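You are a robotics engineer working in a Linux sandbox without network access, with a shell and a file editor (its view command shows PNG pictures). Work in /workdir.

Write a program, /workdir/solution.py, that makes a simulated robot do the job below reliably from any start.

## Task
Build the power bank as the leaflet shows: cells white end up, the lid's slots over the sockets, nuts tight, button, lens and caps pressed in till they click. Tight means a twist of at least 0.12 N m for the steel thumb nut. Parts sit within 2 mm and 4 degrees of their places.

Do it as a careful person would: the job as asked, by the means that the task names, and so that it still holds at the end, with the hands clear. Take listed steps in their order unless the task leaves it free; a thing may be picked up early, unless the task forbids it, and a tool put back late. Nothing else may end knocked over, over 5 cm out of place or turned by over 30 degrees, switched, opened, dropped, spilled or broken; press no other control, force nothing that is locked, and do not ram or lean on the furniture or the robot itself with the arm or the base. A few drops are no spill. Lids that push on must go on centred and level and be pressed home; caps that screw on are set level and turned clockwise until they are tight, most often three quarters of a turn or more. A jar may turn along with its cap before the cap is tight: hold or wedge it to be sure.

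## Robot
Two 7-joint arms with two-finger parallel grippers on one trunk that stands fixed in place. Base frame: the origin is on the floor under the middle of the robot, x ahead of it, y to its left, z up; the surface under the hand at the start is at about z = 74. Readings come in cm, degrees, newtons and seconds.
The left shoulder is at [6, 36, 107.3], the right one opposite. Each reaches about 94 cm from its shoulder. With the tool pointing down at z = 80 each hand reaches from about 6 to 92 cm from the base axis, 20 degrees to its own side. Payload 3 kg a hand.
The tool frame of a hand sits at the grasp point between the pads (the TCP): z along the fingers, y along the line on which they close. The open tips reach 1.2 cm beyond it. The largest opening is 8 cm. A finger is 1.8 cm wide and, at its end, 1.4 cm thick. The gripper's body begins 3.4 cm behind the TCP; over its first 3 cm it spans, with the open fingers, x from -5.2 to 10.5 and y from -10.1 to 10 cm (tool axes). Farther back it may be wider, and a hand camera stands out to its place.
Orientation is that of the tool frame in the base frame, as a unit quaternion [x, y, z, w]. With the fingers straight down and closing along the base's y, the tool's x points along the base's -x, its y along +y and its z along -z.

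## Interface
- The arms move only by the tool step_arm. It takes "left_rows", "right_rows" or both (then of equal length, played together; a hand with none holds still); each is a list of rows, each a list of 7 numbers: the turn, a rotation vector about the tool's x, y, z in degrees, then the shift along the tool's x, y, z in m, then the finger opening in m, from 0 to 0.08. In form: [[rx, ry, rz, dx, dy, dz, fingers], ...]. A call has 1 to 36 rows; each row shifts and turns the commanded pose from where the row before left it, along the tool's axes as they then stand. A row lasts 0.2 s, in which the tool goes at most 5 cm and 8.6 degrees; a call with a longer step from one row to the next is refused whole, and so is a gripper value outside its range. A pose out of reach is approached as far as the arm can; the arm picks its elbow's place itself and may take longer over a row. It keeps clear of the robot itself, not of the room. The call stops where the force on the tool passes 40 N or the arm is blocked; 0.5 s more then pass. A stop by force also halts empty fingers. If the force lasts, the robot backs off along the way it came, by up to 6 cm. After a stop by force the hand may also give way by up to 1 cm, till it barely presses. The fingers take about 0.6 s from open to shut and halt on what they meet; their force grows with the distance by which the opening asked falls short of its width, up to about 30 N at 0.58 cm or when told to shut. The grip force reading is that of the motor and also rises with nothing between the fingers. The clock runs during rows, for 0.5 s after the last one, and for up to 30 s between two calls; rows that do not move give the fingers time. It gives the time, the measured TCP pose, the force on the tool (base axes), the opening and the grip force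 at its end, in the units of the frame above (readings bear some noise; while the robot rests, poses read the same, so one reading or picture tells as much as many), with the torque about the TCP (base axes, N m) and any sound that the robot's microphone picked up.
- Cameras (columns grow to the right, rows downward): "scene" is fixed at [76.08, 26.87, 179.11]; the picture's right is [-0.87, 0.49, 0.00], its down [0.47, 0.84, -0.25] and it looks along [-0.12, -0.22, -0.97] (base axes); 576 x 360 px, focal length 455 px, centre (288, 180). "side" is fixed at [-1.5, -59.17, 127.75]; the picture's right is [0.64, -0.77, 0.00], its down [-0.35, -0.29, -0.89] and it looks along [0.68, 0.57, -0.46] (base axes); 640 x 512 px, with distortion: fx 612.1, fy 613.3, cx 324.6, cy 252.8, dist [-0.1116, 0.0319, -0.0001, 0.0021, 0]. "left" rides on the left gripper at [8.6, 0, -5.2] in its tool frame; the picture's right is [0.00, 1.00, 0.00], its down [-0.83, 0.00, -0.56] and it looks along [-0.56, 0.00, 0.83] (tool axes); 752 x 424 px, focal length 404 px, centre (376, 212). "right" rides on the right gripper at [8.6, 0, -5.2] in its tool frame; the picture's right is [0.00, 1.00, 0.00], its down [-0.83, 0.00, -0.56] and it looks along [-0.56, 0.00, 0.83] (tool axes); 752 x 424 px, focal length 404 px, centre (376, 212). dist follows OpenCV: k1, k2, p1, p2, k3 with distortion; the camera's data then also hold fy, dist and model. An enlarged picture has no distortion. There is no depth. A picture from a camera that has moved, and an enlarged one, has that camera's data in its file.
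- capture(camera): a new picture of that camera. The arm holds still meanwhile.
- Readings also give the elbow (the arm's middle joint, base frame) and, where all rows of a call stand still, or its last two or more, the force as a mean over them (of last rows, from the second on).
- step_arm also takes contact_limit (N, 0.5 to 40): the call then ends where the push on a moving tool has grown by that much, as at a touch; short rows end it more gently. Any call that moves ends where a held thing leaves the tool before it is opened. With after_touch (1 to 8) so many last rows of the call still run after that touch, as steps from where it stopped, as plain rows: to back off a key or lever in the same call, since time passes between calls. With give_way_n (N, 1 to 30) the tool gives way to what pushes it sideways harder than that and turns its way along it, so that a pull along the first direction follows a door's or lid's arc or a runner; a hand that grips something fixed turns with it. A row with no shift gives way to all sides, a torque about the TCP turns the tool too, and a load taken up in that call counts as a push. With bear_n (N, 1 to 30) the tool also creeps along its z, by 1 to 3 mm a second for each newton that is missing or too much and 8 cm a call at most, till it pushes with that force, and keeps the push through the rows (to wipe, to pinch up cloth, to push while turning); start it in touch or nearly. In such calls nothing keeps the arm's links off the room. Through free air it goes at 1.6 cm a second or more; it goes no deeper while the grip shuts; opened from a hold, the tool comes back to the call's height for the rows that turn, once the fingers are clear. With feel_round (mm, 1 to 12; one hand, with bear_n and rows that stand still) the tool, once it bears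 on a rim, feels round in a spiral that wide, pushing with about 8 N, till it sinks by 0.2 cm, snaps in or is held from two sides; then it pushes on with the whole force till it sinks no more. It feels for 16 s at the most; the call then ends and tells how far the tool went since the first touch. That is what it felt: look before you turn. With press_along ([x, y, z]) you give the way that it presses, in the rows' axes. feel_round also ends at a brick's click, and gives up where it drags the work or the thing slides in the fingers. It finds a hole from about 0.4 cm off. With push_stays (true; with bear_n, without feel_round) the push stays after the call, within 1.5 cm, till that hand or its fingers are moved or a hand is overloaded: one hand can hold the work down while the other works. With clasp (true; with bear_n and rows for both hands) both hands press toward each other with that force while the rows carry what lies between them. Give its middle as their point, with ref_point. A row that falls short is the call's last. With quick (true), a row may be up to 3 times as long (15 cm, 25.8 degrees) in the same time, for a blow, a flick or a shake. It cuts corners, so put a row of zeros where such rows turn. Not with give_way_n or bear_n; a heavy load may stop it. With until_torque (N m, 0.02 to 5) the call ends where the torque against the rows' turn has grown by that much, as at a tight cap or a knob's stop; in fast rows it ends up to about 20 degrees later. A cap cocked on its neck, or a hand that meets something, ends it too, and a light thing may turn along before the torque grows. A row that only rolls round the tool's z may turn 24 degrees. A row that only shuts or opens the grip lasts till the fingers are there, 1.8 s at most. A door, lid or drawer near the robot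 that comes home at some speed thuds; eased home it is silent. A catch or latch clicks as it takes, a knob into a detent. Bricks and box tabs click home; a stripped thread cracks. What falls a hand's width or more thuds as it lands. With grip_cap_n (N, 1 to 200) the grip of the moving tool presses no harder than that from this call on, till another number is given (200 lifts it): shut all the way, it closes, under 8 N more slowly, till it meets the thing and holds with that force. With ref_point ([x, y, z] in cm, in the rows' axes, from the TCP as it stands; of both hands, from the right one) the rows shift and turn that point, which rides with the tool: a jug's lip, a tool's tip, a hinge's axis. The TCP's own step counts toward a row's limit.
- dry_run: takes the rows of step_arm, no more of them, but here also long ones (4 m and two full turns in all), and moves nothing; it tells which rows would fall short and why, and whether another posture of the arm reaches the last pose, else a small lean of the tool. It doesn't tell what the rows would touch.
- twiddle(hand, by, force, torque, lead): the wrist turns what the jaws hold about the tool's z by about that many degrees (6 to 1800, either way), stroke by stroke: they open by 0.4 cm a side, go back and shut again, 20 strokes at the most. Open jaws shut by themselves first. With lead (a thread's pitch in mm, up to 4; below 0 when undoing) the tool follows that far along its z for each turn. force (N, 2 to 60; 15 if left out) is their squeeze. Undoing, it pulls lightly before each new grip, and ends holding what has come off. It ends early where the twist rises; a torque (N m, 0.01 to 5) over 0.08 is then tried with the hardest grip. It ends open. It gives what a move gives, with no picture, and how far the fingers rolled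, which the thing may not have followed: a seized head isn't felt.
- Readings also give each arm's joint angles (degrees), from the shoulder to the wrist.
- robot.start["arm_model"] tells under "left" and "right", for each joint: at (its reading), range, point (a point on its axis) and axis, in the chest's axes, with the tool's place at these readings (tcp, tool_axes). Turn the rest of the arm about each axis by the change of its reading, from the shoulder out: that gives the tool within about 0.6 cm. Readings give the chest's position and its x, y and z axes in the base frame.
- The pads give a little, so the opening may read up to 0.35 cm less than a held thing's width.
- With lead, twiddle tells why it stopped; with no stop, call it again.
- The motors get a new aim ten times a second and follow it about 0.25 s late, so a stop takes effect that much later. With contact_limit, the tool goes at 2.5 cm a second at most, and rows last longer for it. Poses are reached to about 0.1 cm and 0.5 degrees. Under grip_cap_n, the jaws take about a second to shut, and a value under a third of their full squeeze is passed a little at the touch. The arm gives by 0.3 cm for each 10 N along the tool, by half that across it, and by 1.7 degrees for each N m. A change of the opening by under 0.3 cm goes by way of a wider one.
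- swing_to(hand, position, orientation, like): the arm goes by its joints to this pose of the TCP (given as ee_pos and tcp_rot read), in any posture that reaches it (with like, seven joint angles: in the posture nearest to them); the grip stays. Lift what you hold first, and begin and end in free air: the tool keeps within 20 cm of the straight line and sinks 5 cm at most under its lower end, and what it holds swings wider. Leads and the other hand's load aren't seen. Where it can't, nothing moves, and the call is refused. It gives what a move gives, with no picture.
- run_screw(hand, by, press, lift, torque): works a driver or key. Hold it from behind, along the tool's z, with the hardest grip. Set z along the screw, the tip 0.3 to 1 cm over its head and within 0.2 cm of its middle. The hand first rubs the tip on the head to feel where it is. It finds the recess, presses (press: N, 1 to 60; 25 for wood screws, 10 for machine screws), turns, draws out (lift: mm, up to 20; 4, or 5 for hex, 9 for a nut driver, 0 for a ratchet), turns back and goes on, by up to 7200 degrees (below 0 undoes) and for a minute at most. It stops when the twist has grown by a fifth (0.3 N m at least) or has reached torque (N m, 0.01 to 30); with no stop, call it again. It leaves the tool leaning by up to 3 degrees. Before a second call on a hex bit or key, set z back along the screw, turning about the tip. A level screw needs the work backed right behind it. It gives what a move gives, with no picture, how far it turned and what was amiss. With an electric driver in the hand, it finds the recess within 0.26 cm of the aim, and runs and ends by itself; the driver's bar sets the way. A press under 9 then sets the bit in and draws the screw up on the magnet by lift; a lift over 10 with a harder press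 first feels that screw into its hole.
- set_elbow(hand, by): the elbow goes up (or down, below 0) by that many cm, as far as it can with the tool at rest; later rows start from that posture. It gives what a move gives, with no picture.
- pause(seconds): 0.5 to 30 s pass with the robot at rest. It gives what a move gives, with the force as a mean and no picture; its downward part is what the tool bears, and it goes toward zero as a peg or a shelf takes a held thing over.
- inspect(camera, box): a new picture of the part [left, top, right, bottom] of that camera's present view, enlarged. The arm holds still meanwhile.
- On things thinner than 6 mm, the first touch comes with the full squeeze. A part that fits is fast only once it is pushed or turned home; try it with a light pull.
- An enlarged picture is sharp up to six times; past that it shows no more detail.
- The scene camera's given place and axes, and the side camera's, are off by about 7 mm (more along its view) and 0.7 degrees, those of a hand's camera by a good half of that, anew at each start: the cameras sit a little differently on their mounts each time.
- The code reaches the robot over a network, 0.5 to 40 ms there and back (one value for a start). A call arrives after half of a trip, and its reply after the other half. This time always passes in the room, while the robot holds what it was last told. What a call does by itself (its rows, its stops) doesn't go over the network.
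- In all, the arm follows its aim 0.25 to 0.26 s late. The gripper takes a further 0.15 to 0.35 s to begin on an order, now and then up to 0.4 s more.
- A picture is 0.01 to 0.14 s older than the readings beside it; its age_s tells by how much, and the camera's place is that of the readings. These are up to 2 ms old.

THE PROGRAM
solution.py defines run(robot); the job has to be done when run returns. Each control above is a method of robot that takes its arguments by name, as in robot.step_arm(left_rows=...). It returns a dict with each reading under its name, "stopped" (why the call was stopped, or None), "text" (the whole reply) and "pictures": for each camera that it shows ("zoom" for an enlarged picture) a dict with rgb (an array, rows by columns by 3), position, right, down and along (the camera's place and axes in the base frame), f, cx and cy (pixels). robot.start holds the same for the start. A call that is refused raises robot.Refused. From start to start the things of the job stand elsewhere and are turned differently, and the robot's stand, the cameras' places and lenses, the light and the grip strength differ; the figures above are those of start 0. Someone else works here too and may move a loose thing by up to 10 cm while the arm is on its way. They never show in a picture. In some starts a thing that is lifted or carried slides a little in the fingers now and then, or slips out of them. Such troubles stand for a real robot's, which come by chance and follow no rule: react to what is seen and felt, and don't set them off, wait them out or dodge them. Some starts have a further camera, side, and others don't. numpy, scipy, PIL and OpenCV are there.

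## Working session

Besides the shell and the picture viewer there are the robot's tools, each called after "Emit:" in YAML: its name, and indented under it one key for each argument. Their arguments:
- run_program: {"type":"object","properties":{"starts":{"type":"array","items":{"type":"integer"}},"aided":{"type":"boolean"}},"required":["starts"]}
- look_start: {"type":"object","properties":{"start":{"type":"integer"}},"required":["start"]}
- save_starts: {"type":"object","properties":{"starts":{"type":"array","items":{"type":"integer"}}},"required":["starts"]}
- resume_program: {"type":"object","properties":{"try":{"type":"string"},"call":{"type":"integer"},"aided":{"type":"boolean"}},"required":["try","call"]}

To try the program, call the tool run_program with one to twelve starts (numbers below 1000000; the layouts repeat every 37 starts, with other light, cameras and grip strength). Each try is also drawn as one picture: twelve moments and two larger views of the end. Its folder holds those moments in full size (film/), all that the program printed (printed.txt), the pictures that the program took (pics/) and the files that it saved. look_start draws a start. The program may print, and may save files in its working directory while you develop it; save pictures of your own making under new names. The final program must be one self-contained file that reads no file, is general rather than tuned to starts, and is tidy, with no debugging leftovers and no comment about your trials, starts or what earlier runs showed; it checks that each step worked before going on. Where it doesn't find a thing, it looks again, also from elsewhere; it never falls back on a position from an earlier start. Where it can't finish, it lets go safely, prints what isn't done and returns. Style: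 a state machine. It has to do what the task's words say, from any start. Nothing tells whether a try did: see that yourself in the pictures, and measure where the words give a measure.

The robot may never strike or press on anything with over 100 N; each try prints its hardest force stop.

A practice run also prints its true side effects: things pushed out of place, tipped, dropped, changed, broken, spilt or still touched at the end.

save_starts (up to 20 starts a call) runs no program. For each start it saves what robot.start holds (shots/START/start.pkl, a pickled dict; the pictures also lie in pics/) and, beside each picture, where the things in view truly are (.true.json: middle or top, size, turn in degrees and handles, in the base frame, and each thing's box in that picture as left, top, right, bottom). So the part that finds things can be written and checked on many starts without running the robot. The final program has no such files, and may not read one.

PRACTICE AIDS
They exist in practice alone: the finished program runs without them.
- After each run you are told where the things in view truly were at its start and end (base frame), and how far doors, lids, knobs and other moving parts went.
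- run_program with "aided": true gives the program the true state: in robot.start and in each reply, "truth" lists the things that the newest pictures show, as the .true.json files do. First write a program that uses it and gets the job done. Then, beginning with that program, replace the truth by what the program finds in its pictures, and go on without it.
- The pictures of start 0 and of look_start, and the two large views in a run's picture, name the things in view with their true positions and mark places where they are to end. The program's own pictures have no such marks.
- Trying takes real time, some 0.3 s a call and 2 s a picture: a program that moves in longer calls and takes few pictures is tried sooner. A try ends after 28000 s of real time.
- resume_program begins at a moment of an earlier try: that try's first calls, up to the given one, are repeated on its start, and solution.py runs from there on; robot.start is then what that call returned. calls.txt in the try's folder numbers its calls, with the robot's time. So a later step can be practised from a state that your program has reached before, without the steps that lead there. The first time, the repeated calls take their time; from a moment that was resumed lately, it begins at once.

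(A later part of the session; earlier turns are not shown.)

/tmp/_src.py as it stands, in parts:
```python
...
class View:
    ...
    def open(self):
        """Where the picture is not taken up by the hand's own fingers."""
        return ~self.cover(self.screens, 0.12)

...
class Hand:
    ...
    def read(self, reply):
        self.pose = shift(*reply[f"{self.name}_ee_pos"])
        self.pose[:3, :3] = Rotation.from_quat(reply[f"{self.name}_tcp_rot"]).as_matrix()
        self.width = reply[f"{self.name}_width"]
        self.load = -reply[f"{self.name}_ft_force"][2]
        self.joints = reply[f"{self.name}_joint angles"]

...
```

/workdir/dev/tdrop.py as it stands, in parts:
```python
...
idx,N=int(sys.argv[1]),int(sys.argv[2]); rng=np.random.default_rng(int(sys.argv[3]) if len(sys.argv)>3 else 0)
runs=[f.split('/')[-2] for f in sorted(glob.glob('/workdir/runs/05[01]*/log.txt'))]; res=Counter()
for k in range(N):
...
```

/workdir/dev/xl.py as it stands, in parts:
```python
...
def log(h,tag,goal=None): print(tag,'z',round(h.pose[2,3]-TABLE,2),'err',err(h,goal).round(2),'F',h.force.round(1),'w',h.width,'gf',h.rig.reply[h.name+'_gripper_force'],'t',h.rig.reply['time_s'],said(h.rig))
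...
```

View /workdir/v/a.png

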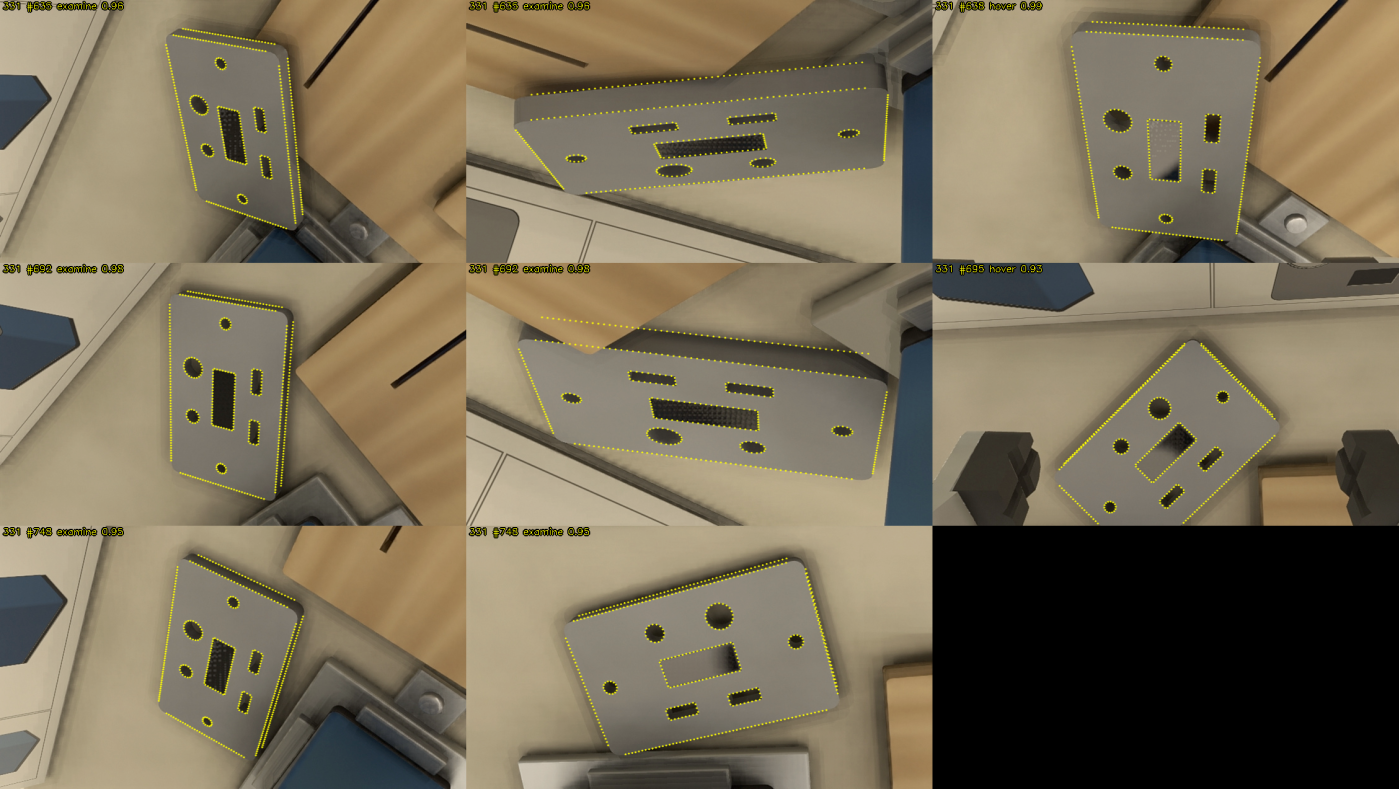

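```bash
cd /workdir; export OMP_NUM_THREADS=1; W=190 dev/ev 052_start334 425 900 | cut -c1-190 | head -70
```

```text
== #458 582s take_stock cell(7)
 stock cell+z@67.3,-6.0:0.42 cap+z@73.9,-51.1:0.96 cont+z@44.7,-42.0:0.86 nut+z@65.3,-33.5:0.85 cont+z@58.6,-10.0:0.82 lid+z@73.1,-37.6:0.78 slee+z@82.0,28.1:0.70 cap+z@78.2,-5.0:0.70 lens-z
 look#467 examine cell score 0.00 moved None
 look#479 examine cell score 0.00 moved None
 look#491 examine cell score 0.00 moved None
 look#503 examine cell score 0.00 moved None
!! SETBACK no cell is to be seen
== #503 676s recover cell(7)
== #539 698s take_stock cell(7)
 stock cell+z@67.4,-6.0:0.58 cap+z@73.9,-51.1:0.98 cap+z@78.2,-5.0:0.95 cont+z@44.7,-42.0:0.88 lid+z@73.1,-37.6:0.86 cont+z@58.6,-10.0:0.85 nut+z@65.3,-33.5:0.76 nut+z@71.8,-20.9:0.74 sock+z
 route ('charging board', '+z', ([75.14, -23.66, 77.35])) pickRt3y89o1.55^0.00c2.7 > carryRt0y90o1.55^1.32c3.4
 look#545 hover charging board score 0.89 moved [-0.07 0.06 -0. 0. 0.01 -0.1 ]
 route ('charging board', '+z', ([69.01, -5.01, 78.08])) carryRt0y90o1.55^1.34c3.4
 #554 726s step R16 69.07,-4.83,17.62 err[0.06 0.16 -0.06] F[-0. -0. -0.3] w0.0  heard: thud | INJECTED left the tool
!! SETBACK the right hand was stopped on its way: the held thing left the tool
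== #554 726s recover charging board(8)
== #591 742s take_stock charging board(8)
 stock char+z@69.1,-5.0:0.36 cap+z@73.9,-51.1:0.87 lid+z@73.1,-37.6:0.84 cont+z@44.7,-42.0:0.83 cap+z@78.2,-5.0:0.83 nut+z@65.3,-33.5:0.75 sock+z@66.4,-23.4:0.73 nut+z@71.8,-20.9:0.69 butt-z
 look#606 examine charging board score 0.00 moved None
 look#623 examine charging board score 0.73 moved [0.07 0.25 5.12 33.6 -172.59 29.46]
 route ('charging board', '-z~19', ([69.14, -4.98, 78.86])) pickLt13y-80o0.64^0.00c19.8 > put_downLt13y-80o1.60^0.00c5.7
 look#630 hover charging board score 0.70 moved [0.04 0.03 -0. -0.01 -0.1 -0.24]
!! SETBACK the left hand didn't get hold of the charging board
== #640 865s recover charging board(8)
== #678 883s take_stock charging board(8)
 stock lid+z@73.1,-37.6:0.99 cap+z@73.9,-51.1:0.96 cap+z@78.2,-5.0:0.86 nut+z@65.3,-33.5:0.79 cont+z@44.7,-42.0:0.79 sock+z@66.4,-23.4:0.72 slee+z@82.0,28.1:0.72 butt-z@84.7,-35.4:0.68 cont+
 look#687 examine charging board score 0.00 moved None
 look#693 examine charging board score 0.00 moved None
 look#699 examine charging board score 0.00 moved None
 look#716 examine charging board score 0.84 moved [-0.11 -3.83 0.78 -14.48 -15.09 -80.41]
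 route None None
!! SETBACK there is no way to get the charging board to its place
== #716 969s recover charging board(8)
== #752 1009s take_stock charging board(8)
 stock char+z@69.0,-5.4:0.37 cap+z@73.9,-51.1:0.96 nut+z@71.8,-20.9:0.87 lid+z@73.1,-37.6:0.85 cont+z@44.7,-42.0:0.84 cap+z@78.2,-5.0:0.79 nut+z@65.3,-33.5:0.71 butt-z@84.7,-35.4:0.70 cont+z
 look#767 examine charging board score 0.71 moved [0.28 -0.6 0.99 1.35 -29.26 -168.97]
 route ('charging board', '+z~20', ([69.2 , -4.95, 78.9 ])) pickRt0y99o1.60^0.00c15.5 > put_downRt0y84o1.60^0.00c5.0
 look#774 hover charging board score 0.83 moved [-0.01 -0.09 -0. 0.01 0. 0.02]
!! SETBACK the right hand didn't get hold of the charging board
== #782 1085s recover charging board(8)
== #820 1102s take_stock charging board(8)
 stock char+z@68.9,-5.0:0.37 cap+z@78.2,-5.0:0.95 cont+z@44.7,-42.0:0.86 cap+z@73.9,-51.1:0.85 lid+z@73.1,-37.6:0.84 cont+z@58.6,-10.0:0.81 nut+z@65.3,-33.5:0.80 slee+z@82.0,28.1:0.73 butt-z
 look#835 examine charging board score 0.66 moved [0.38 -0.96 0.92 -19.05 -0.25 8.48]
 route None None
!! SETBACK there is no way to get the charging board to its place
== #835 1134s recover charging board(8)
== #871 1174s take_stock charging board(8)
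 stock cap+z@73.9,-51.1:0.97 cap+z@78.2,-5.0:0.95 lid+z@73.1,-37.6:0.87 cont+z@44.7,-42.0:0.86 cont+z@58.6,-10.0:0.77 nut+z@65.3,-33.5:0.75 slee+z@82.0,28.1:0.73 nut+z@71.8,-20.9:0.71 butt-z
 route None None
!! SETBACK there is no way to get the charging board to its place
== #871 1174s recover charging board(8)
```

```bash
cd /workdir; export OMP_NUM_THREADS=1; P="route|look|SLID|!!|stock|left the tool|identify|recover" W=150 dev/ev 052_start327 1098 3000 | head -80
```

```text
 route ('nut', '+z', ([68.99, -6.21, 84.23])) carryRt0y75o3.20^0.00c0.0
 #1103 1548s step R14 69.04,-6.16,13.58 err[0.04 0.03 0.7 ] F[0.1 -0. 0. ] w0.0  INJECTED left the tool
!! SETBACK the right hand was stopped on its way: the held thing left the tool
== #1103 1548s recover nut(14)
== #1141 1564s take_stock nut(14)
 stock cap-z@60.8,-0.3:0.90 lens-z@35.8,-41.2:0.74 butt-z@42.4,-22.8:0.72 cap+z@81.7,-33.4:0.71 nut+y@54.6,-37.7:0.54 nut+y@96.3,-54.3:0.59 missing []
 identify 2 views nut@[96.3 -54.3 74.9] s0.59 -> nut-x~35@[95.4 -53.3 75.3] 0.39 col 0.93
 identify 4 views nut@[96.3 -54.3 74.9] s0.59 -> nut+z~27@[96.6 -55.8 75.3] 0.41 col 0.93
 look#1156 examine nut score 0.00 moved None
 identify 2 views nut@[69.1 -17.8 75.4] s0.50 -> nut-x~34@[68.4 -17.5 75.4] 0.57 col 0.64
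 identify 4 views nut@[69.1 -17.8 75.4] s0.50 -> nut+y~34@[68.2 -17.6 75.4] 0.43 col 0.67
 look#1168 examine nut score 0.00 moved None
 identify 2 views nut@[67.5 -4.6 74.8] s0.38 -> lens+z~17@[67.5 -3. 75.7] 0.47 col 0.76
 identify 4 views nut@[67.5 -4.6 74.8] s0.38 -> nut+y@[68.2 -4.5 74.9] 0.50 col 0.67
 look#1180 examine nut score 0.00 moved None
 identify 2 views nut@[72.8 -6. 74.9] s0.31 -> lens+y~34@[71.9 -6.9 75.2] 0.30 col 0.03
 look#1186 examine nut score 0.00 moved None
 identify 2 views lens@[58.8 -35.9 75.5] s0.25 -> lens+z@[58.8 -35.9 74.7] 0.43 col 0.02
 identify 4 views lens@[58.8 -35.9 75.5] s0.25 -> lens+z~20@[58.9 -36.4 75.4] 0.23 col 0.01
 look#1206 examine lens score 0.00 moved None
 identify 2 views nut@[66.5 -4.4 75.1] s0.01 -> nut+z~43@[67.5 -2.4 75.1] 0.50 col 0.66
 identify 4 views nut@[66.5 -4.4 75.1] s0.01 -> nut+z~43@[67.5 -2.4 75.1] 0.49 col 0.67
 look#1223 examine nut score 0.00 moved None
 identify 2 views nut@[72.5 -13.7 75.1] s0.01 -> nut+y@[72.9 -12.2 75.8] 0.49 col 0.61
 identify 4 views nut@[72.5 -13.7 75.1] s0.01 -> nut+y@[72.8 -12.2 75.4] 0.60 col 0.65
 look#1235 examine nut score 0.60 moved [-0.34 1.49 0.88 69.39 69.38 69.21]
 route ('nut', '+y', ([54.57, -37.69, 74.85])) pickRt0y4o3.20^0.00c2.5 > hand_overLt45y-60o2.32^0.00c6.5 > hand_overRt90y0o3.00^0.00c4.6 > carryRt0y75
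 look#1242 hover nut score 0.93 moved [-0.04 -0.01 -0.01 0. -0.01 -0.09]
 #1249 1814s step R4 53.66,-37.75,10.23 err[-0.09 -0. 0.03] F[-0.8 -0.3 0.4] w0.01  @row 4: the held thing left the tool
!! SETBACK the nut didn't come along: @row 4: the held thing left the tool
== #1249 1814s recover nut(14)
== #1287 1830s take_stock nut(14)
 stock cap+z@81.7,-33.4:0.95 butt-z@42.4,-22.8:0.74 cap-z@60.8,-0.3:0.74 lens-z@35.8,-41.2:0.64 nut+y@51.9,-35.0:0.62 nut+y@65.0,-7.4:0.47 missing []
 identify 2 views nut@[51.9 -35. 74.9] s0.62 -> nut+y@[52.2 -35.2 74.9] 0.91 col 0.76
 look#1296 examine nut score 0.91 moved [0.88 -1.05 0.01 -0.01 0.02 97.88]
 identify 2 views nut@[65. -7.4 75.4] s0.47 -> lens+y~34@[64.8 -7.8 75.7] 0.43 col 0.16
 identify 4 views nut@[65. -7.4 75.4] s0.47 -> nut+y~34@[65. -7.8 75.3] 0.00 col 0.65
 look#1313 examine nut score 0.00 moved None
 identify 2 views nut@[72.8 -12.2 75.4] s0.60 -> nut+y@[73. -11.9 75.4] 0.54 col 0.50
 identify 4 views nut@[72.8 -12.2 75.4] s0.60 -> nut+y@[72.9 -12.1 75.4] 0.51 col 0.48
 look#1325 examine nut score 0.00 moved None
 identify 2 views nut@[67.2 -15.8 75.3] s0.46 -> nut+y~31@[67.3 -15.7 75.3] 0.49 col 0.53
 identify 4 views nut@[67.2 -15.8 75.3] s0.46 -> nut+y~33@[67.2 -15.8 75.3] 0.46 col 0.50
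 look#1337 examine nut score 0.00 moved None
 identify 2 views nut@[65. -12.8 75.4] s0.41 -> lens-x~31@[64.1 -10.8 75. ] 0.54 col 0.91
 identify 4 views nut@[65. -12.8 75.4] s0.41 -> nut+y~34@[64.9 -12. 75.3] 0.00 col 0.65
 look#1349 examine nut score 0.00 moved None
 identify 2 views nut@[72.6 -6.1 74.8] s0.30 -> lens+y@[72.9 -6.3 75.3] 0.46 col 0.18
 identify 4 views nut@[72.6 -6.1 74.8] s0.30 -> nut+y@[72.8 -6.2 75.4] 0.50 col 0.61
 look#1366 examine nut score 0.00 moved None
 identify 2 views lens@[58.7 -35.9 75.5] s0.25 -> lens+y@[58.8 -36.1 76.1] 0.19 col 0.01
 look#1378 examine lens score 0.00 moved None
 identify 2 views nut@[66.2 -15.6 75.1] s0.01 -> nut+y~34@[67.8 -15.7 75.3] 0.00 col 0.55
 look#1384 examine nut score 0.00 moved None
 route ('nut', '+y', ([52.24, -35.23, 74.88])) pickRt0y-99o2.70^0.00c3.7 > hand_overLt48y-90o2.32^0.00c6.9 > hand_overRt90y-4o3.00^0.00c4.8 > carryRt0
 look#1389 hover nut score 0.80 moved [-0.06 0.03 -0.01 -0.01 0. 0.12]
 #1397 2066s step R3 52.27,-34.39,2.98 err[-0.03 0.05 0.16] F[-0.7 -0.1 -0.4] w0.0  @row 3: the held thing left the tool
!! SETBACK the nut didn't come along: @row 3: the held thing left the tool
== #1397 2066s recover nut(14)
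== #1435 2085s take_stock nut(14)
 stock cap+z@81.7,-33.4:0.95 cap-z@60.8,-0.3:0.88 butt-z@42.4,-22.8:0.74 lens-z@35.8,-41.2:0.70 nut+y@52.3,-35.3:0.79 nut+y@65.2,-8.0:0.55 missing []
 identify 2 views nut@[52.3 -35.3 74.9] s0.79 -> nut+y@[52.2 -35.3 74.9] 0.88 col 0.76
 look#1447 examine nut score 0.88 moved [-0.05 0.05 -0.02 0.08 -0.01 -0.23]
 identify 2 views nut@[65.2 -8. 74.9] s0.55 -> nut+y~34@[65. -7.8 75.3] 0.00 col 0.64
 look#1455 examine nut score 0.00 moved None
 identify 2 views nut@[67.9 -15.6 75.1] s0.46 -> nut-x~27@[68.6 -16.5 76.8] 0.75 col 0.62
 identify 4 views nut@[67.9 -15.6 75.1] s0.46 -> nut+y~31@[67.9 -15.7 75.2] 0.61 col 0.55
 look#1467 examine nut score 0.61 moved [0.03 -0.09 0.17 -2.82 0.17 -0.93]
 route ('nut', '+y', ([52.2 , -35.3 , 74.85])) pickRt18y-98o2.70^0.00c4.5 > hand_overLt54y-90o2.32^0.00c6.4 > hand_overRt90y0o3.00^0.00c4.6 > carryRt0
 look#1472 hover nut score 0.75 moved [-0.05 0.04 -0. -0.01 0. -0.04]
 route ('nut', '+y~36', ([52. , -2. , 88.71])) hand_overLt54y-90o2.32^0.00c6.4 > hand_overRt90y0o3.00^0.00c4.6 > carryRt0y75o3.20^0.00c0.0
 look#1490 two nut score 0.88 moved [-0. 0.02 -0.03 0.08 -0.31 0.42]
 route ('nut', '-x', ([52. , -2. , 93.2])) hand_overRt90y0o3.00^0.00c4.3 > carryRt0y75o3.20^0.00c0.0
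 look#1512 two nut score 0.99 moved [0.01 -0.03 -0.02 0.22 -0.03 -9.46]
 route ('nut', '-x', ([52. , -2. , 93.25])) hand_overRt90y-5o3.00^0.00c4.9 > carryRt0y75o3.20^0.00c0.0
 look#1526 two nut score 0.96 moved [-0.01 0.01 0.01 -0.25 -0.02 0.03]
 route ('nut', '+z', ([68.99, -6.21, 84.23])) carryRt0y75o3.20^0.00c0.0
 look#1542 hand nut score 0.92 moved [0.03 0.01 -0.04 0.03 -0.35 -0. ]
 look#1546 place nut score 0.97 moved [-0.03 0.02 -0.11 -0.12 0.06 0. ]
 look#1549 place nut score 0.93 moved [-0.02 -0.02 -0.21 0.01 -0.09 -0. ]
```

```bash
cd /workdir; export OMP_NUM_THREADS=1; W=170 dev/lg 052_start327 1243 1249;  W=170 dev/lg 052_start327 1391 1397; W=170 dev/lg 052_start327 1474 1480; W=170 dev/lg 052_start334 632 640;  W=170 dev/lg 052_start334 776 782; python dev/lk.py 052_start327:1242,1389 052_start334:623,630,716,774
```

```text
 #1243 1801s step R3 53.76,-37.68,10.12 err[0.01 0.07 -0.08] F[0.2 -0.3 0.2] w3.16 q-4,13,1,142,-1,25,-5 
 #1244 1805s step R17 53.82,-37.70,2.07 err[0.07 0.05 -0.02] F[0.4 -0.2 0.5] w3.16 q-3,26,1,139,-2,15,-4 cl4.0 
 #1245 1806s step R5 53.75,-37.78,1.54 err[-0. -0.03 -0.05] F[-0.4 0. -0. ] w3.16 q-3,27,1,139,-2,14,-4 cl4.0 
 #1246 1809s step R1 53.76,-37.78,1.53 err[0.01 -0.03 -0.06] F[0.2 -0. 0. ] w1.74 q-3,27,1,139,-2,14,-4 {'grip_cap_n': 4.0} 
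 #1247 1811s step R1 53.76,-37.78,1.53 err[0.01 -0.03 -0.06] F[0.1 -0. 0.3] w1.69 q-3,27,1,139,-2,14,-4 {'grip_cap_n': 25.0} 
 #1248 1812s step R3 53.74,-37.78,2.70 err[-0.01 -0.03 -0.09] F[0.5 -0.6 -0.1] w1.69 q-3,25,1,140,-2,15,-4 
 #1249 1814s step R4 53.66,-37.75,10.23 err[-0.09 -0. 0.03] F[-0.8 -0.3 0.4] w0.01 q-4,13,2,142,-1,25,-5 @row 4: the held thing left the tool
!! SETBACK the nut didn't come along: @row 4: the held thing left the tool
== #1249 1814s cpu362 recover nut(14)
 #1391 2054s step R2 52.30,-34.48,10.18 err[-0. -0.04 -0.02] F[0.9 0.5 0.7] w2.69 q2,12,0,145,-1,24,101 
 #1392 2058s step R17 52.06,-34.55,2.16 err[-0.24 -0.11 0.04] F[0. -1. -0.5] w2.69 q2,25,0,142,0,13,101 cl4.0 
 #1393 2060s step R5 52.08,-34.46,1.57 err[-0.22 -0.02 -0.05] F[-0.1 -0.1 0. ] w2.69 q2,26,0,142,0,12,101 cl4.0 
 #1394 2061s step R2 52.29,-34.39,1.58 err[-0.01 0.05 -0.04] F[0.3 -0.8 0. ] w2.69 q2,26,0,142,0,12,101 cl4.0 
 #1395 2063s step R1 52.29,-34.39,1.57 err[-0.01 0.05 -0.05] F[0.1 -0. 0. ] w1.69 q2,26,0,142,0,12,101 {'grip_cap_n': 4.0} 
 #1396 2064s step R1 52.29,-34.39,1.57 err[-0.01 0.05 -0.05] F[0. 0.3 0.2] w1.71 q2,26,0,142,0,12,101 {'grip_cap_n': 25.0} 
 #1397 2066s step R3 52.27,-34.39,2.98 err[-0.03 0.05 0.16] F[-0.7 -0.1 -0.4] w0.0 q2,24,0,142,0,14,100 @row 3: the held thing left the tool
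!! SETBACK the nut didn't come along: @row 3: the held thing left the tool
== #1397 2066s cpu451 recover nut(14)
 #1474 2169s step R2 52.33,-34.22,10.14 err[0.02 -0.04 -0.06] F[0.7 0.4 0.2] w2.72 q79,38,-66,140,32,35,86 
 #1475 2173s step R17 52.35,-34.12,1.99 err[0.04 0.06 -0.02] F[-0.1 0.1 0. ] w2.72 q66,45,-50,136,41,27,82 cl4.0 
 #1476 2174s step R5 52.39,-34.04,1.44 err[0.08 0.14 -0.07] F[-0.2 -0.6 2.8] w2.72 q65,46,-48,136,42,27,82 cl4.0 @row 5: TOUCH
 #1477 2177s step R1 52.40,-34.07,1.43 err[0.01 -0.03 -0.01] F[0.1 0. -0.1] w1.73 q65,46,-48,136,41,27,82 {'grip_cap_n': 4.0} 
 #1478 2178s step R1 52.40,-34.07,1.43 err[0.01 -0.03 -0.01] F[0. -0.2 -0. ] w1.71 q65,46,-48,136,41,27,82 {'grip_cap_n': 25.0} 
 #1479 2179s step R3 52.36,-34.00,2.59 err[-0.03 0.04 -0.05] F[0.4 0.5 -0.3] w1.71 q67,44,-50,136,40,28,83 
 #1480 2180s step R4 52.17,-34.16,10.14 err[-0.14 0.02 -0.06] F[-0.1 -0.2 0. ] w1.7 q79,37,-66,140,31,35,86 
== #1480 2180s cpu485 plan nut(14)
 route ('nut', '+y~36', ([52. , -2. , 88.71])) hand_overLt54y-90o2.32^0.00c6.4 > hand_overRt90y0o3.00^0.00c4.6 > carryRt0y75o3.20^0.00c0.0
== #1480 2180s cpu486 hand_over nut(14)
 #632 856s step L2 69.36,-6.07,13.18 err[0.01 -0.02 0.13] F[0. 0. -0.1] w0.62 q36,59,0,55,-11,74,-40 
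 #633 856s step L2 69.33,-5.97,13.06 err[-0.02 0.08 0.01] F[0.8 -0.1 -0.2] w0.62 q36,59,0,55,-11,74,-40 
 #634 858s step L7 69.48,-6.05,9.65 err[0.13 -0. 0.1 ] F[0. -0.7 0.7] w0.62 q36,62,0,54,-12,71,-40 cl4.0 
 #635 860s step L5 69.43,-6.05,9.15 err[0.08 -0. 0.1 ] F[0.3 0.2 -0.1] w0.62 q36,63,0,54,-12,71,-40 {'contact_limit': np.float64(4.0)} 
 #636 861s step L2 69.42,-5.94,9.07 err[0.07 0.11 0.02] F[-0.1 0.2 0.7] w0.62 q36,63,0,54,-12,71,-40 {'contact_limit': np.float64(4.0)} 
 #637 862s step L2 69.33,-6.02,9.04 err[-0.02 0.03 -0.01] F[0.3 -0.4 1.9] w0.62 q36,62,0,54,-12,70,-40 {'contact_limit': np.float64(4.0)} 
 #638 863s step L1 69.29,-6.05,9.02 err[-0.06 -0. -0.03] F[-0.3 0.2 2.8] w0.07 q36,63,0,54,-12,71,-40 {'grip_cap_n': 25.0} 
 #639 864s step L3 69.32,-6.06,9.04 err[-0.03 -0.01 -0.01] F[-0.5 -0.4 2.8] w0.68 q36,63,0,54,-12,71,-39 
 #640 865s step L1 69.32,-6.05,9.04 err[-0.03 -0. -0.01] F[0.1 -0.3 3.2] w0.68 q36,63,0,54,-12,71,-39 
!! SETBACK the left hand didn't get hold of the charging board
== #640 865s cpu197 recover charging board(8)
 #776 1078s step R2 69.44,-6.14,12.84 err[0.07 -0.03 -0.04] F[-0.2 0.2 0.3] w1.54 q19,40,8,90,-7,50,-70 
 #777 1079s step R7 69.58,-6.22,9.38 err[0.21 -0.11 0. ] F[-0.3 0.3 0.7] w1.54 q19,44,7,90,-7,47,-70 cl4.0 
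 #778 1081s step R5 69.52,-6.23,8.91 err[0.15 -0.12 0.03] F[0.1 -0.1 -0.3] w1.54 q19,44,7,90,-7,46,-69 {'contact_limit': np.float64(4.0)} 
 #779 1082s step R2 69.42,-6.15,8.93 err[0.05 -0.04 0.05] F[-0.1 -0.2 0.4] w1.54 q19,44,7,90,-7,46,-69 {'contact_limit': np.float64(4.0)} 
 #780 1083s step R1 69.40,-6.15,8.86 err[0.03 -0.04 -0.02] F[-0.3 -0.2 0.3] w0.07 q19,44,7,90,-7,46,-69 {'grip_cap_n': 25.0} 
 #781 1084s step R3 69.43,-6.14,8.87 err[0.06 -0.03 -0.01] F[-0.6 0.1 0.4] w1.55 q19,44,7,90,-7,46,-69 
 #782 1085s step R1 69.43,-6.14,8.87 err[0.06 -0.03 -0.01] F[0.4 0.1 -0. ] w1.55 q19,44,7,90,-7,46,-69 
!! SETBACK the right hand didn't get hold of the charging board
== #782 1085s cpu293 recover charging board(8)
```

View /workdir/v/a.png

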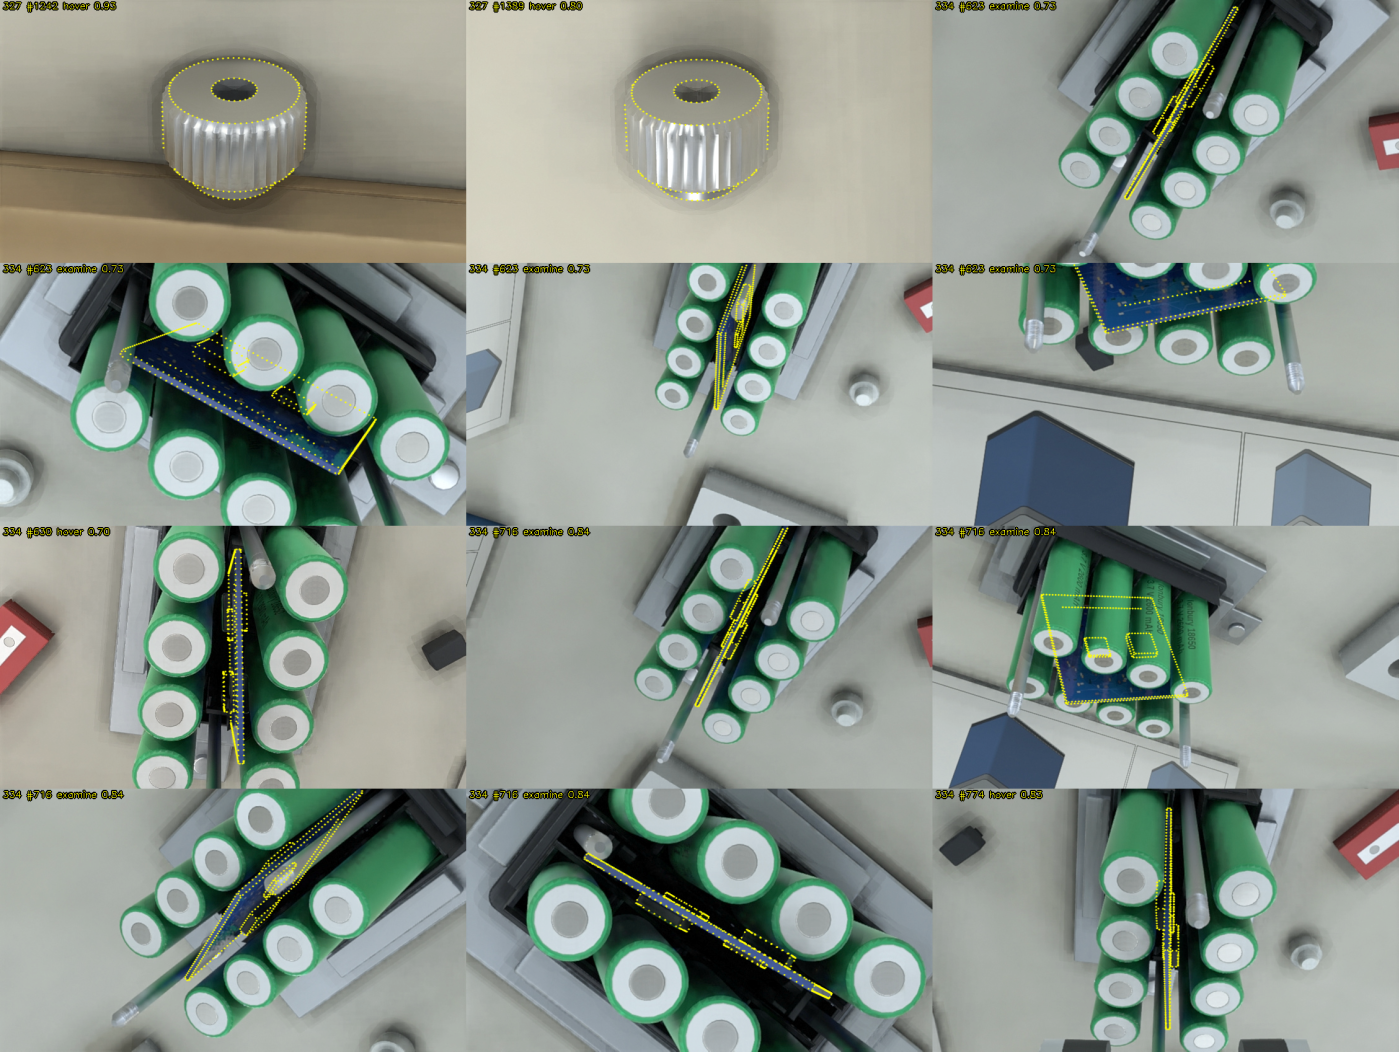

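```bash
cd /workdir; export OMP_NUM_THREADS=1; cat > /tmp/nutside.py <<'E'
import re,os,collections
rows=[]
for run in sorted(os.listdir('runs')):
    if run[:3]<'044' or not os.path.exists(f'runs/{run}/log.txt'): continue
    L=open(f'runs/{run}/log.txt').read().split('\n')
    for i,l in enumerate(L):
        m=re.match(r"  route \('nut', '([+-][xy][~\d]*)'.*?\) (pick\S+)",l)
        if m:
            res='?'
            for l2 in L[i+2:i+40]:
                if l2.startswith('!!'): res=l2[11:70]; break
                if l2.startswith('== ') : res='ok'; break
            w=[re.search(r' w([\d.]+)',x).group(1) for x in L[i+2:i+16] if "25.0}" in x]
            print(run[:3],run[-3:],m.group(1),m.group(2),w[:1],res)
E
python /tmp/nutside.py; grep -c "left the tool" runs/05[012]*/log.txt | tr '\n' ' ' | sed 's/runs\///g; s/\/log.txt//g; s/_start/:/g'
```

```text
050 316 +y pickRt0y129o2.52^0.00c2.3 ['1.02'] ok
051 319 +y pickRt15y-74o3.00^0.00c15.8 ['1.28'] ok
051 319 +y pickRt0y120o2.52^0.00c2.0 ['0.02'] the right hand didn't get hold of the nut
051 319 +y pickLt18y34o2.52^0.00c3.1 ['0.01'] the left hand didn't get hold of the nut
051 319 +y pickLt18y-19o2.52^0.00c2.8 ['1.63'] ok
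052 327 +y pickRt0y4o3.20^0.00c2.5 ['1.69'] the nut didn't come along: stopped in row 4 (right hand): t
052 327 +y pickRt0y-99o2.70^0.00c3.7 ['1.71'] the nut didn't come along: stopped in row 3 (right hand): t
052 327 +y pickRt18y-98o2.70^0.00c4.5 ['1.71'] ok
050:311:8 050:312:0 050:313:2 050:314:0 050:315:0 050:316:0 050:317:0 050:318:2 051:319:0 051:320:0 051:321:4 051:322:0 051:323:0 051:324:0 051:325:0 051:326:4 052:327:17 052:328:8 052:329:6 052:330:6 052:331:4 052:332:6 052:333:10 052:334:4 
```

```bash
cd /workdir; cat src/d_vision.py | sed -n 1,400p
```

```text
# ----------------------------------------------------------------------------------------------
# Pictures, and the fitting of shapes to their edges
# ----------------------------------------------------------------------------------------------

FAINT_EDGE = 1.5                                    # a change of colour (Lab) below this is grain
EDGE_WEIGHTS = np.float32([1.0, 1.5, 1.5])
TABLE_COLOUR, TABLE_LAB = np.array([178, 173, 158]), np.array([71, -1, 8.5])
READING_SPREAD = np.array([0.008] * 3 + [0.035] * 3)    # how far a reading of the tool's pose may be off


class View:
    """A picture of a hand's camera. `mount` is the camera's pose in the tool's frame."""

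    def __init__(self, picture, tool, mount, screens=()):
        self.rgb = np.ascontiguousarray(picture["rgb"])
        self.f = float(picture["f"])
        self.centre = np.array([picture["cx"], picture["cy"]], float) - 0.5
        self.size = np.array(self.rgb.shape[1::-1])
        self.tool = tool
        self.screens = list(screens)    # (shape, pose) of what stands in the way, such as the fingers
        self.gain = np.ones(3, np.float32)
        self.set_mount(mount)

    def set_mount(self, mount):
        self.pose = self.tool @ mount
        self.eye = self.pose[:3, 3]

    @property
    @lru_cache(8)
    def lab(self):
        return cv2.cvtColor(cv2.GaussianBlur(self.rgb.astype(np.float32) / 255, (0, 0), 0.7), cv2.COLOR_RGB2Lab)

    def balance(self, furniture):
        """Takes the colour cast out of `colours`, by the bare table."""
        bare = self.open & ~self.cover(furniture, 0.5)
        if bare.mean() > 0.03:
            self.gain = np.float32(TABLE_COLOUR / np.maximum(np.median(self.rgb[bare], axis=0), 20))

    def colours(self, pixels=None):
        """The Lab colours at these pixels, or of the whole picture at half its size."""
        small = cv2.pyrDown(self.rgb)
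        rgb = small if pixels is None else self.sample(pixels[None] / 2, small)
        return cv2.cvtColor(np.minimum(rgb * self.gain / 255, 1), cv2.COLOR_RGB2Lab)

    def project(self, points):
        local = (np.asarray(points, float) - self.eye) @ self.pose[:3, :3]
        return self.centre + self.f * local[..., :2] / np.maximum(local[..., 2:], 1e-3)

    def rays(self, pixels):
        xy = (np.asarray(pixels, float) - self.centre) / self.f
        return np.concatenate([xy, np.ones(xy.shape[:-1] + (1,))], -1) @ self.pose[:3, :3].T

    def on_level(self, pixels, z):
        rays = self.rays(pixels)
        return self.eye + rays * (z - self.eye[2]) / np.minimum(rays[..., 2:], -1e-3)

    def scale(self, point):
        """Pixels to the cm at that point."""
        return self.f / max((point - self.eye) @ self.pose[:3, 2], 1.0)

    def shows(self, points, margin=3, screens=()):
        points = np.atleast_2d(points)
        pixels = self.project(points)
        shown = ((pixels > margin) & (pixels < self.size - 1 - margin)).all(1)
        shown[shown] = in_sight(points[shown], self.eye, [*self.screens, *screens])
        return shown

    def cover(self, things, margin_cm=0.0):
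        """The mask of the pixels that these (shape, pose) pairs take up."""
        mask = np.zeros(self.rgb.shape[:2], np.uint8)
        for shape, pose in things:
            width = 1 + 2 * round(margin_cm * self.scale(pose[:3, 3]))
            for corners in shape.corners:
                pixels = np.clip(self.project(apply(pose, corners)), -3e4, 3e4)
                hull = cv2.convexHull(np.round(pixels).astype(np.int32))
                cv2.polylines(cv2.fillConvexPoly(mask, hull, 1), [hull], True, 1, min(width, 200))
        return mask > 0

    @cached_property
    def open(self):
        """Where the picture is not taken up by the hand's own fingers."""
        return ~self.cover(self.screens, 0.12)

    @lru_cache(12)
    def edge_field(self, blur):
        """For each pixel: how clearly an edge runs there, as a vector at twice its normal's angle, and if it shows."""
        sharp = max(0.6, blur / 3)
        lab = cv2.GaussianBlur(self.lab, (0, 0), sharp)
        across, down = (cv2.Sobel(lab, -1, k, 1 - k, scale=(0.6 + sharp) / 4) for k in (1, 0))
        xx, yy, xy = (cv2.transform(a * b, EDGE_WEIGHTS[None] ** 2) for a, b in ((across, across), (down, down), (across, down)))
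        weight = self.open / (xx + yy + (5 * FAINT_EDGE) ** 2)
        layers = cv2.merge([(xx - yy) * weight, 2 * xy * weight, np.float32(self.open)])
        return cv2.GaussianBlur(layers, (0, 0), 0.7 * blur)

    def visible_edges(self, shape, pose, screens=(), framed=True):
        """The shape's edge points that this view should show, and the edges' normals in the picture."""
        eye = apply(inverse(pose), self.eye)
        points, tangents = shape.edges(eye)
        keep = shape.visible(points, tangents, eye)
        if framed:
            keep[keep] = self.shows(apply(pose, points[keep]), screens=screens)
        points, tangents = points[keep], tangents[keep]
        along = self.project(apply(pose, points + 0.01 * tangents)) - self.project(apply(pose, points))
        along /= np.maximum(np.linalg.norm(along, axis=1, keepdims=True), 1e-9)
        return points, np.c_[along[:, 1], -along[:, 0]]

    def sample(self, pixels, image=None):
        pixels = np.ascontiguousarray(pixels, np.float32)
        return cv2.remap(self.lab if image is None else image, pixels, None, cv2.INTER_LINEAR,
                         borderMode=cv2.BORDER_REPLICATE)

    def edge_strength(self, pixels, normals, reach):
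        """The change of colour across each edge point, at every whole offset up to reach."""
        offsets = np.arange(-reach - 1, reach + 2)
        grid = pixels[:, None] + offsets[None, :, None] * normals[:, None]
        along = np.c_[-normals[:, 1], normals[:, 0]][:, None]
        profile = sum(self.sample(grid + k * along) for k in (-1.5, 0, 1.5)) / 3
        change = (profile[:, 2:] - profile[:, :-2]) * EDGE_WEIGHTS
        return np.linalg.norm(change, axis=2)

    def find_edges(self, pixels, normals, reach):
        """For each edge point: the offset of the nearest good edge along its normal, and its strength."""
        strength = self.edge_strength(pixels, normals, reach + 1)
        middle = strength[:, 1:-1]
        peaks = (middle >= strength[:, :-2]) & (middle >= strength[:, 2:])
        offsets = np.arange(-reach, reach + 1)
        worth = np.sqrt(middle) * peaks * np.exp(-0.5 * (offsets / (0.8 * reach)) ** 2)
        best, rows = worth.argmax(1), np.arange(len(pixels))
        before, top, after = (strength[rows, best + k] for k in range(3))
        fraction = 0.5 * (before - after) / np.minimum(before - 2 * top + after, -1e-6)
        return offsets[best] + np.clip(fraction, -0.5, 0.5), top * peaks[rows, best]


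@dataclass
class Matches:
    """Edge points of a shape paired with the edges of one picture, in linear form."""
    misses: np.ndarray          # pixels from each picture edge to the shape's edge
    weights: np.ndarray
    by_thing: np.ndarray        # how the misses change with a twist of the shape's pose
    by_camera: np.ndarray       # and with a twist of the camera's
    scale: float

    def hits(self, within_cm):
        """For each edge point, how well the picture bears it out, from 0 to 1."""
        return self.weights * (np.abs(self.misses) < max(1.2, within_cm * self.scale))


def match_edges(view, shape, pose, reach_cm, screens=()):
    points, normals = view.visible_edges(shape, pose, screens)
    scale = view.scale(pose[:3, 3])
    if not len(points):
        return Matches(np.zeros(0), np.zeros(0), np.zeros((0, 6)), np.zeros((0, 6)), scale)
    offsets, strength = view.find_edges(view.project(apply(pose, points)), normals,
                                        int(np.clip(reach_cm * scale, 2, 60)))
    to_camera = inverse(view.pose) @ pose
    seen = apply(to_camera, points)
    slope = view.f / seen[:, 2:] * np.c_[normals, -(normals * seen[:, :2]).sum(1) / seen[:, 2]]
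    own = slope @ to_camera[:3, :3]
    return Matches(-offsets, np.clip((strength - FAINT_EDGE) / (2 * FAINT_EDGE), 0, 1),
                   np.c_[own, np.radians(np.cross(points, own))],
                   -np.c_[slope, np.radians(np.cross(seen, slope))], scale)


def robust_step(matches, columns, prior_offset, prior_spread, reach_cm):
    """The change of the unknowns that best removes the misses. Each view may also be off by a reading's error."""
    size, count = len(prior_spread), len(matches)
    rows = []
    for k, (match, column) in enumerate(zip(matches, columns)):
        own = np.zeros((len(match.misses), 6 * count))
        own[:, 6 * k:6 * k + 6] = match.by_camera
        rows.append(np.c_[column, own])
    slopes = np.vstack(rows)
    misses = np.concatenate([m.misses for m in matches])
    sure = np.concatenate([m.weights for m in matches])
    width = np.concatenate([np.full(len(m.misses), max(0.8, 0.25 * reach_cm * m.scale)) for m in matches])
    stiffness = np.r_[prior_spread, np.tile(READING_SPREAD, count)] ** -2.0
    offset = np.r_[prior_offset, np.zeros(6 * count)]
    step = np.zeros(len(offset))
    for soften in (3, 2, 1.5, 1, 1, 1):
        weights = sure / (1 + ((misses + slopes @ step) / (soften * width)) ** 2) ** 2 / (1.5 * width) ** 2
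        normal = slopes.T @ (slopes * weights[:, None]) + np.diag(stiffness)
        step = np.linalg.solve(normal, -slopes.T @ (weights * misses) - stiffness * offset)
    return step[:size]


def narrowing(reach_cm, finest=0.04):
    while reach_cm > finest:
        yield reach_cm
        reach_cm *= 0.7
    yield finest


def fit_pose(views, shape, pose, spread, reach_cm, screens=(), about=None):
    """Moves the pose till the shape's edges lie on the pictures'.

    `spread` is how far it may be off at first, as shifts and turns of the frame `about` (its own if left out).
    """
    first = pivot = pose if about is None else about
    link = inverse(pose) @ pivot
    carry = np.kron(np.eye(2), link[:3, :3])
    carry[:3, 3:] = np.radians(np.cross(link[:3, 3], link[:3, :3].T).T)
    for reach in narrowing(reach_cm):
        matches = [match_edges(view, shape, pivot @ inverse(link), reach, screens) for view in views]
        pivot = pivot @ twist(robust_step(matches, [m.by_thing @ carry for m in matches],
                                          untwist(inverse(first) @ pivot), np.asarray(spread, float), reach))
    return pivot @ inverse(link)


def edge_hits(views, shape, pose, screens=(), within_cm=0.03):
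    return np.concatenate([match_edges(view, shape, pose, 2 * within_cm, screens).hits(within_cm) for view in views])


def support(views, shape, pose, screens=(), within_cm=0.03):
    """The share of the shape's visible edges that the pictures bear out."""
    hits = edge_hits(views, shape, pose, screens, within_cm)
    return float(hits.sum() / max(len(hits), 20))


def all_round_support(views, shape, pose, screens, within_cm=0.04):
    """The support, lessened where the few edges that fix the shape along one of its axes are not borne out."""
    matches = [match_edges(view, shape, pose, 2 * within_cm, screens) for view in views]
    hits = np.concatenate([m.hits(within_cm) for m in matches])
    stakes = np.vstack([(m.by_thing[:, :3] / m.scale) ** 2 for m in matches])
    return float(0.7 * hits.sum() / max(len(hits), 20) + 0.3 * ((hits @ stakes + 0.5) / (stakes.sum(0) + 1)).min())


def sweep(views, shape, poses, radius, step, count):
    """Slides the shape from each of the poses over the level, and returns the likeliest placings, best first."""
    xs, ys = (np.arange(-r, r + step / 2, step) for r in np.broadcast_to(radius, 2))
    offsets = np.stack(np.meshgrid(xs, ys), -1).reshape(-1, 2).astype(np.float32)
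    fields = [view.edge_field(max(1, round(step * view.scale(poses[0][:3, 3])))) for view in views]
    found = []
    for pose in poses:
        sums = np.zeros((len(offsets), 2), np.float32)
        for view, field in zip(views, fields):
            points, normals = view.visible_edges(shape, pose, framed=False)
            some = np.linspace(0, len(points) - 1, min(len(points), 90)).astype(int)
            points, (nx, ny) = apply(pose, points[some]), normals[some].T.astype(np.float32)
            middle = view.project(points)
            slopes = np.stack([view.project(points + e / 2) - view.project(points - e / 2) for e in (EX, EY)])
            pixels = (offsets @ slopes.reshape(2, -1).astype(np.float32)).reshape(len(offsets), -1, 2)
            seen = cv2.remap(field, pixels + middle.astype(np.float32), None, cv2.INTER_NEAREST)
            weights = np.zeros((len(points), 3, 2), np.float32)
            weights[:, 0, 0], weights[:, 1, 0], weights[:, 2, 1] = nx * nx - ny * ny, 2 * nx * ny, 1
            sums += seen.reshape(len(offsets), -1) @ weights.reshape(-1, 2) / len(points)
        hits, shown = sums.T
        score = (hits / np.maximum(shown + 0.2, 1.0)).reshape(len(ys), len(xs))
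        peaks = np.flatnonzero(score == cv2.dilate(score, np.ones((5, 5))))
        found += [(score.flat[k], shift(*offsets[k]) @ pose) for k in peaks[np.argsort(-score.flat[peaks])[:2]]]
    return [pose for _, pose in sorted(found, key=lambda pair: -pair[0])[:count]]


def rummage(views, paints, shape, poses, radius, step, count):
    """Shifts the shape every way from each of the poses, which share their middle. Returns the likeliest placings.

    `paints` tell for each view, at half its size, how far each pixel has the shape's colour.
    """
    middle, corners = apply(poses[0], shape.ball[0]), np.vstack(shape.corners)
    reach, own = math.ceil(radius / step), math.ceil(1.25 * shape.ball[1] / step)
    offsets = step * np.array(list(itertools.product(range(-reach, reach + 1), repeat=3)))
    offsets = offsets[np.linalg.norm(offsets, axis=1) <= radius]
    steps = np.arange(-reach - own, reach + own + 1)

    def rater(view, paint):
        centre, pitch = view.project(middle), step * view.scale(middle)
        grid = np.float32(centre + pitch * np.stack(np.meshgrid(steps, steps), -1))
        paint = cv2.remap(cv2.GaussianBlur(paint, (0, 0), pitch / 5), grid / 2, None, cv2.INTER_LINEAR)
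        edges = cv2.remap(view.edge_field(max(1, round(0.8 * pitch))), grid, None, cv2.INTER_LINEAR)
        windows = np.lib.stride_tricks.sliding_window_view(edges, (2 * reach + 1,) * 2, (0, 1))

        def cells(points, half):
            return np.clip(np.round((view.project(points) - centre) / pitch) + half, 0, 2 * half).astype(np.int32)

        def rate(pose):
            points, normals = view.visible_edges(shape, pose, framed=False)
            some = np.linspace(0, len(points) - 1, min(len(points), 70)).astype(int)
            seen, (nx, ny) = windows[tuple(cells(apply(pose, points[some]), own).T[::-1])], normals[some].T.astype(np.float32)
            hits = np.tensordot(np.c_[nx * nx - ny * ny, 2 * nx * ny], seen[:, :2]) / (seen[:, 2].sum(0) + 0.5 * len(some))
            outline = cv2.fillConvexPoly(np.zeros((2 * own + 1,) * 2, np.float32), cv2.convexHull(cells(apply(pose, corners), own)), 1)
            painted = cv2.matchTemplate(0.1 + paint, outline, cv2.TM_CCORR) ** 2 / outline.sum()
            return (hits * painted)[rows, columns]

        columns, rows = cells(middle + offsets, reach).T
        return rate

    raters, found = list(map(rater, views, paints)), []
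    for pose in poses:
        scores = sum(rate(pose) for rate in raters) * (offsets[:, 2] + apply(pose, corners)[:, 2].min() > TABLE - 2 * step)
        found.append((scores.max(), shift(*offsets[scores.argmax()]) @ pose))
    return [pose for _, pose in sorted(found, key=lambda pair: -pair[0])[:count]]


def rough_mount(views, shape, pose, mount):
    """A first guess of a camera's mount and a standing shape's pose, from where each view alone shows the shape."""
    marks = np.vstack(shape.corners)[::7]
    seen = []
    for view in views:
        view.set_mount(mount)
        fits = [fit_pose([view], shape, guess, [0.3, 0.3, 0.3, 0.5, 0.5, 2], 0.2)
                for guess in sweep([view], shape, [pose], 1.8, 0.12, 2)]
        seen.append(view.project(apply(max(fits, key=lambda fit: support([view], shape, fit, within_cm=0.05)), marks)))

    def misses(x):
        moved = apply(pose @ flat(x[0], x[1], 0, x[2]), marks)
        for view in views:
            view.set_mount(mount @ twist(x[3:]))
        return np.concatenate([x[3:] / 0.4, *((view.project(moved) - pixels).ravel() / view.scale(pose[:3, 3]) / 0.2
                                              for view, pixels in zip(views, seen))])

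    x = least_squares(misses, np.zeros(9), loss="soft_l1", f_scale=0.5).x
    return pose @ flat(x[0], x[1], 0, x[2]), mount @ twist(x[3:])


def fit_mount(views, finger_views, shape, pose, spread, mount, reach_cm):
    """Fits a camera's mount and a shape's pose together. Finger views are (view, the fingers' shape)."""
    first_pose, first_mount = pose, mount
    for reach in narrowing(reach_cm):
        for view in [*views, *(view for view, _ in finger_views)]:
            view.set_mount(mount)
        of_shape = [match_edges(view, shape, pose, reach) for view in views]
        of_fingers = [match_edges(view, fingers, view.tool, reach / 2) for view, fingers in finger_views]
        columns = [np.c_[m.by_thing, m.by_camera] for m in of_shape]
        columns += [np.c_[0 * m.by_thing, m.by_camera] for m in of_fingers]
        offset = np.r_[untwist(inverse(first_pose) @ pose), untwist(inverse(first_mount) @ mount)]
        step = robust_step(of_shape + of_fingers, columns, offset, np.r_[spread, [0.5] * 6], reach)
        pose, mount = pose @ twist(step[:6]), mount @ twist(step[6:])
    for view in [*views, *(view for view, _ in finger_views)]:
        view.set_mount(mount)
    return pose, mount
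```

```bash
cd /workdir; for r in runs/05[012]*; do awk -v r=${r##*start} '/^==/{st=$4" "$5" "$6" "$7} /#[0-9]+ .*left the tool/ && !/INJECTED/ && !/^!!/ {print r, $1, st, $4,$5}' $r/log.txt; done | cut -c1-110; grep -h -B12 "SLID" runs/05[012]*/log.txt | grep -E "look#.*hand" | awk '{print $3,$4,$5,$6}' | tr '\n' ';'
```

```text
311 #167 cpu73 put_down cell(0)  R21 51.95,-4.22,5.42
311 #472 cpu86 put_down cell(7)  R8 39.92,-12.90,11.47
311 #710 cpu94 carry sleeve(12)  R5 50.07,-8.19,24.00
311 #1020 cpu108 carry cap(19)  R17 63.37,-7.41,14.57
313 #640 cpu100 put_down contact bar(9) R6 52.89,11.06,10.18
318 #640 cpu62 put_down lens(17)  R23 53.40,-8.48,10.59
321 #296 cpu59 measure cell(5)  R13 52.07,-1.97,17.95
321 #533 cpu68 carry sleeve(12)  L13 72.88,6.10,18.96
326 #190 cpu56 carry cell(1)  R14 69.77,2.58,18.18
326 #758 cpu74 carry button(16)  L26 54.28,0.04,19.27
327 #166 cpu58 carry cell(0)  L12 70.86,-4.62,18.43
327 #458 cpu72 hand_over cell(7)  R1 51.85,-4.34,16.27
327 #710 cpu196 measure contact bar(9) R24 67.10,-8.58,14.99
327 #832 cpu210 put_down contact bar(10) R21 52.26,-4.10,8.42
327 #1249 cpu362 pick nut(14)  R4 53.66,-37.75,10.23
327 #1397 cpu451 pick nut(14)  R3 52.27,-34.39,2.98
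328 #187 cpu46 carry cell(1)  R16 61.40,6.24,18.19
333 #447 cpu70 put_down cell(7)  R36 47.37,-0.45,20.98
cell score 0.91 moved;cell score 1.00 moved;cell score 0.97 moved;cap score 0.90 moved;sleeve score 0.19 moved;cap score 0.31 moved;cell score 0.90 moved;cap score 0.86 moved;cap score 0.29 moved;cap score 0.93 moved;cell score 0.99 moved;socket board score 0.89;nut score 0.14 moved;cell score 0.37 moved;lens score 0.30 moved;cell score 0.85 moved;lens score 0.34 moved;lens score 0.17 moved;socket board score 0.34;cap score 0.39 moved;cap score 0.17 moved;cell score 0.73 moved;cell score 0.15 moved;cap score 0.35 moved;cap score 0.84 moved;contact bar score 0.90;contact bar score 0.30;contact bar score 0.36;cap score 0.00 moved;cap score 0.34 moved;lens score 0.17 moved;cell score 0.96 moved;
```

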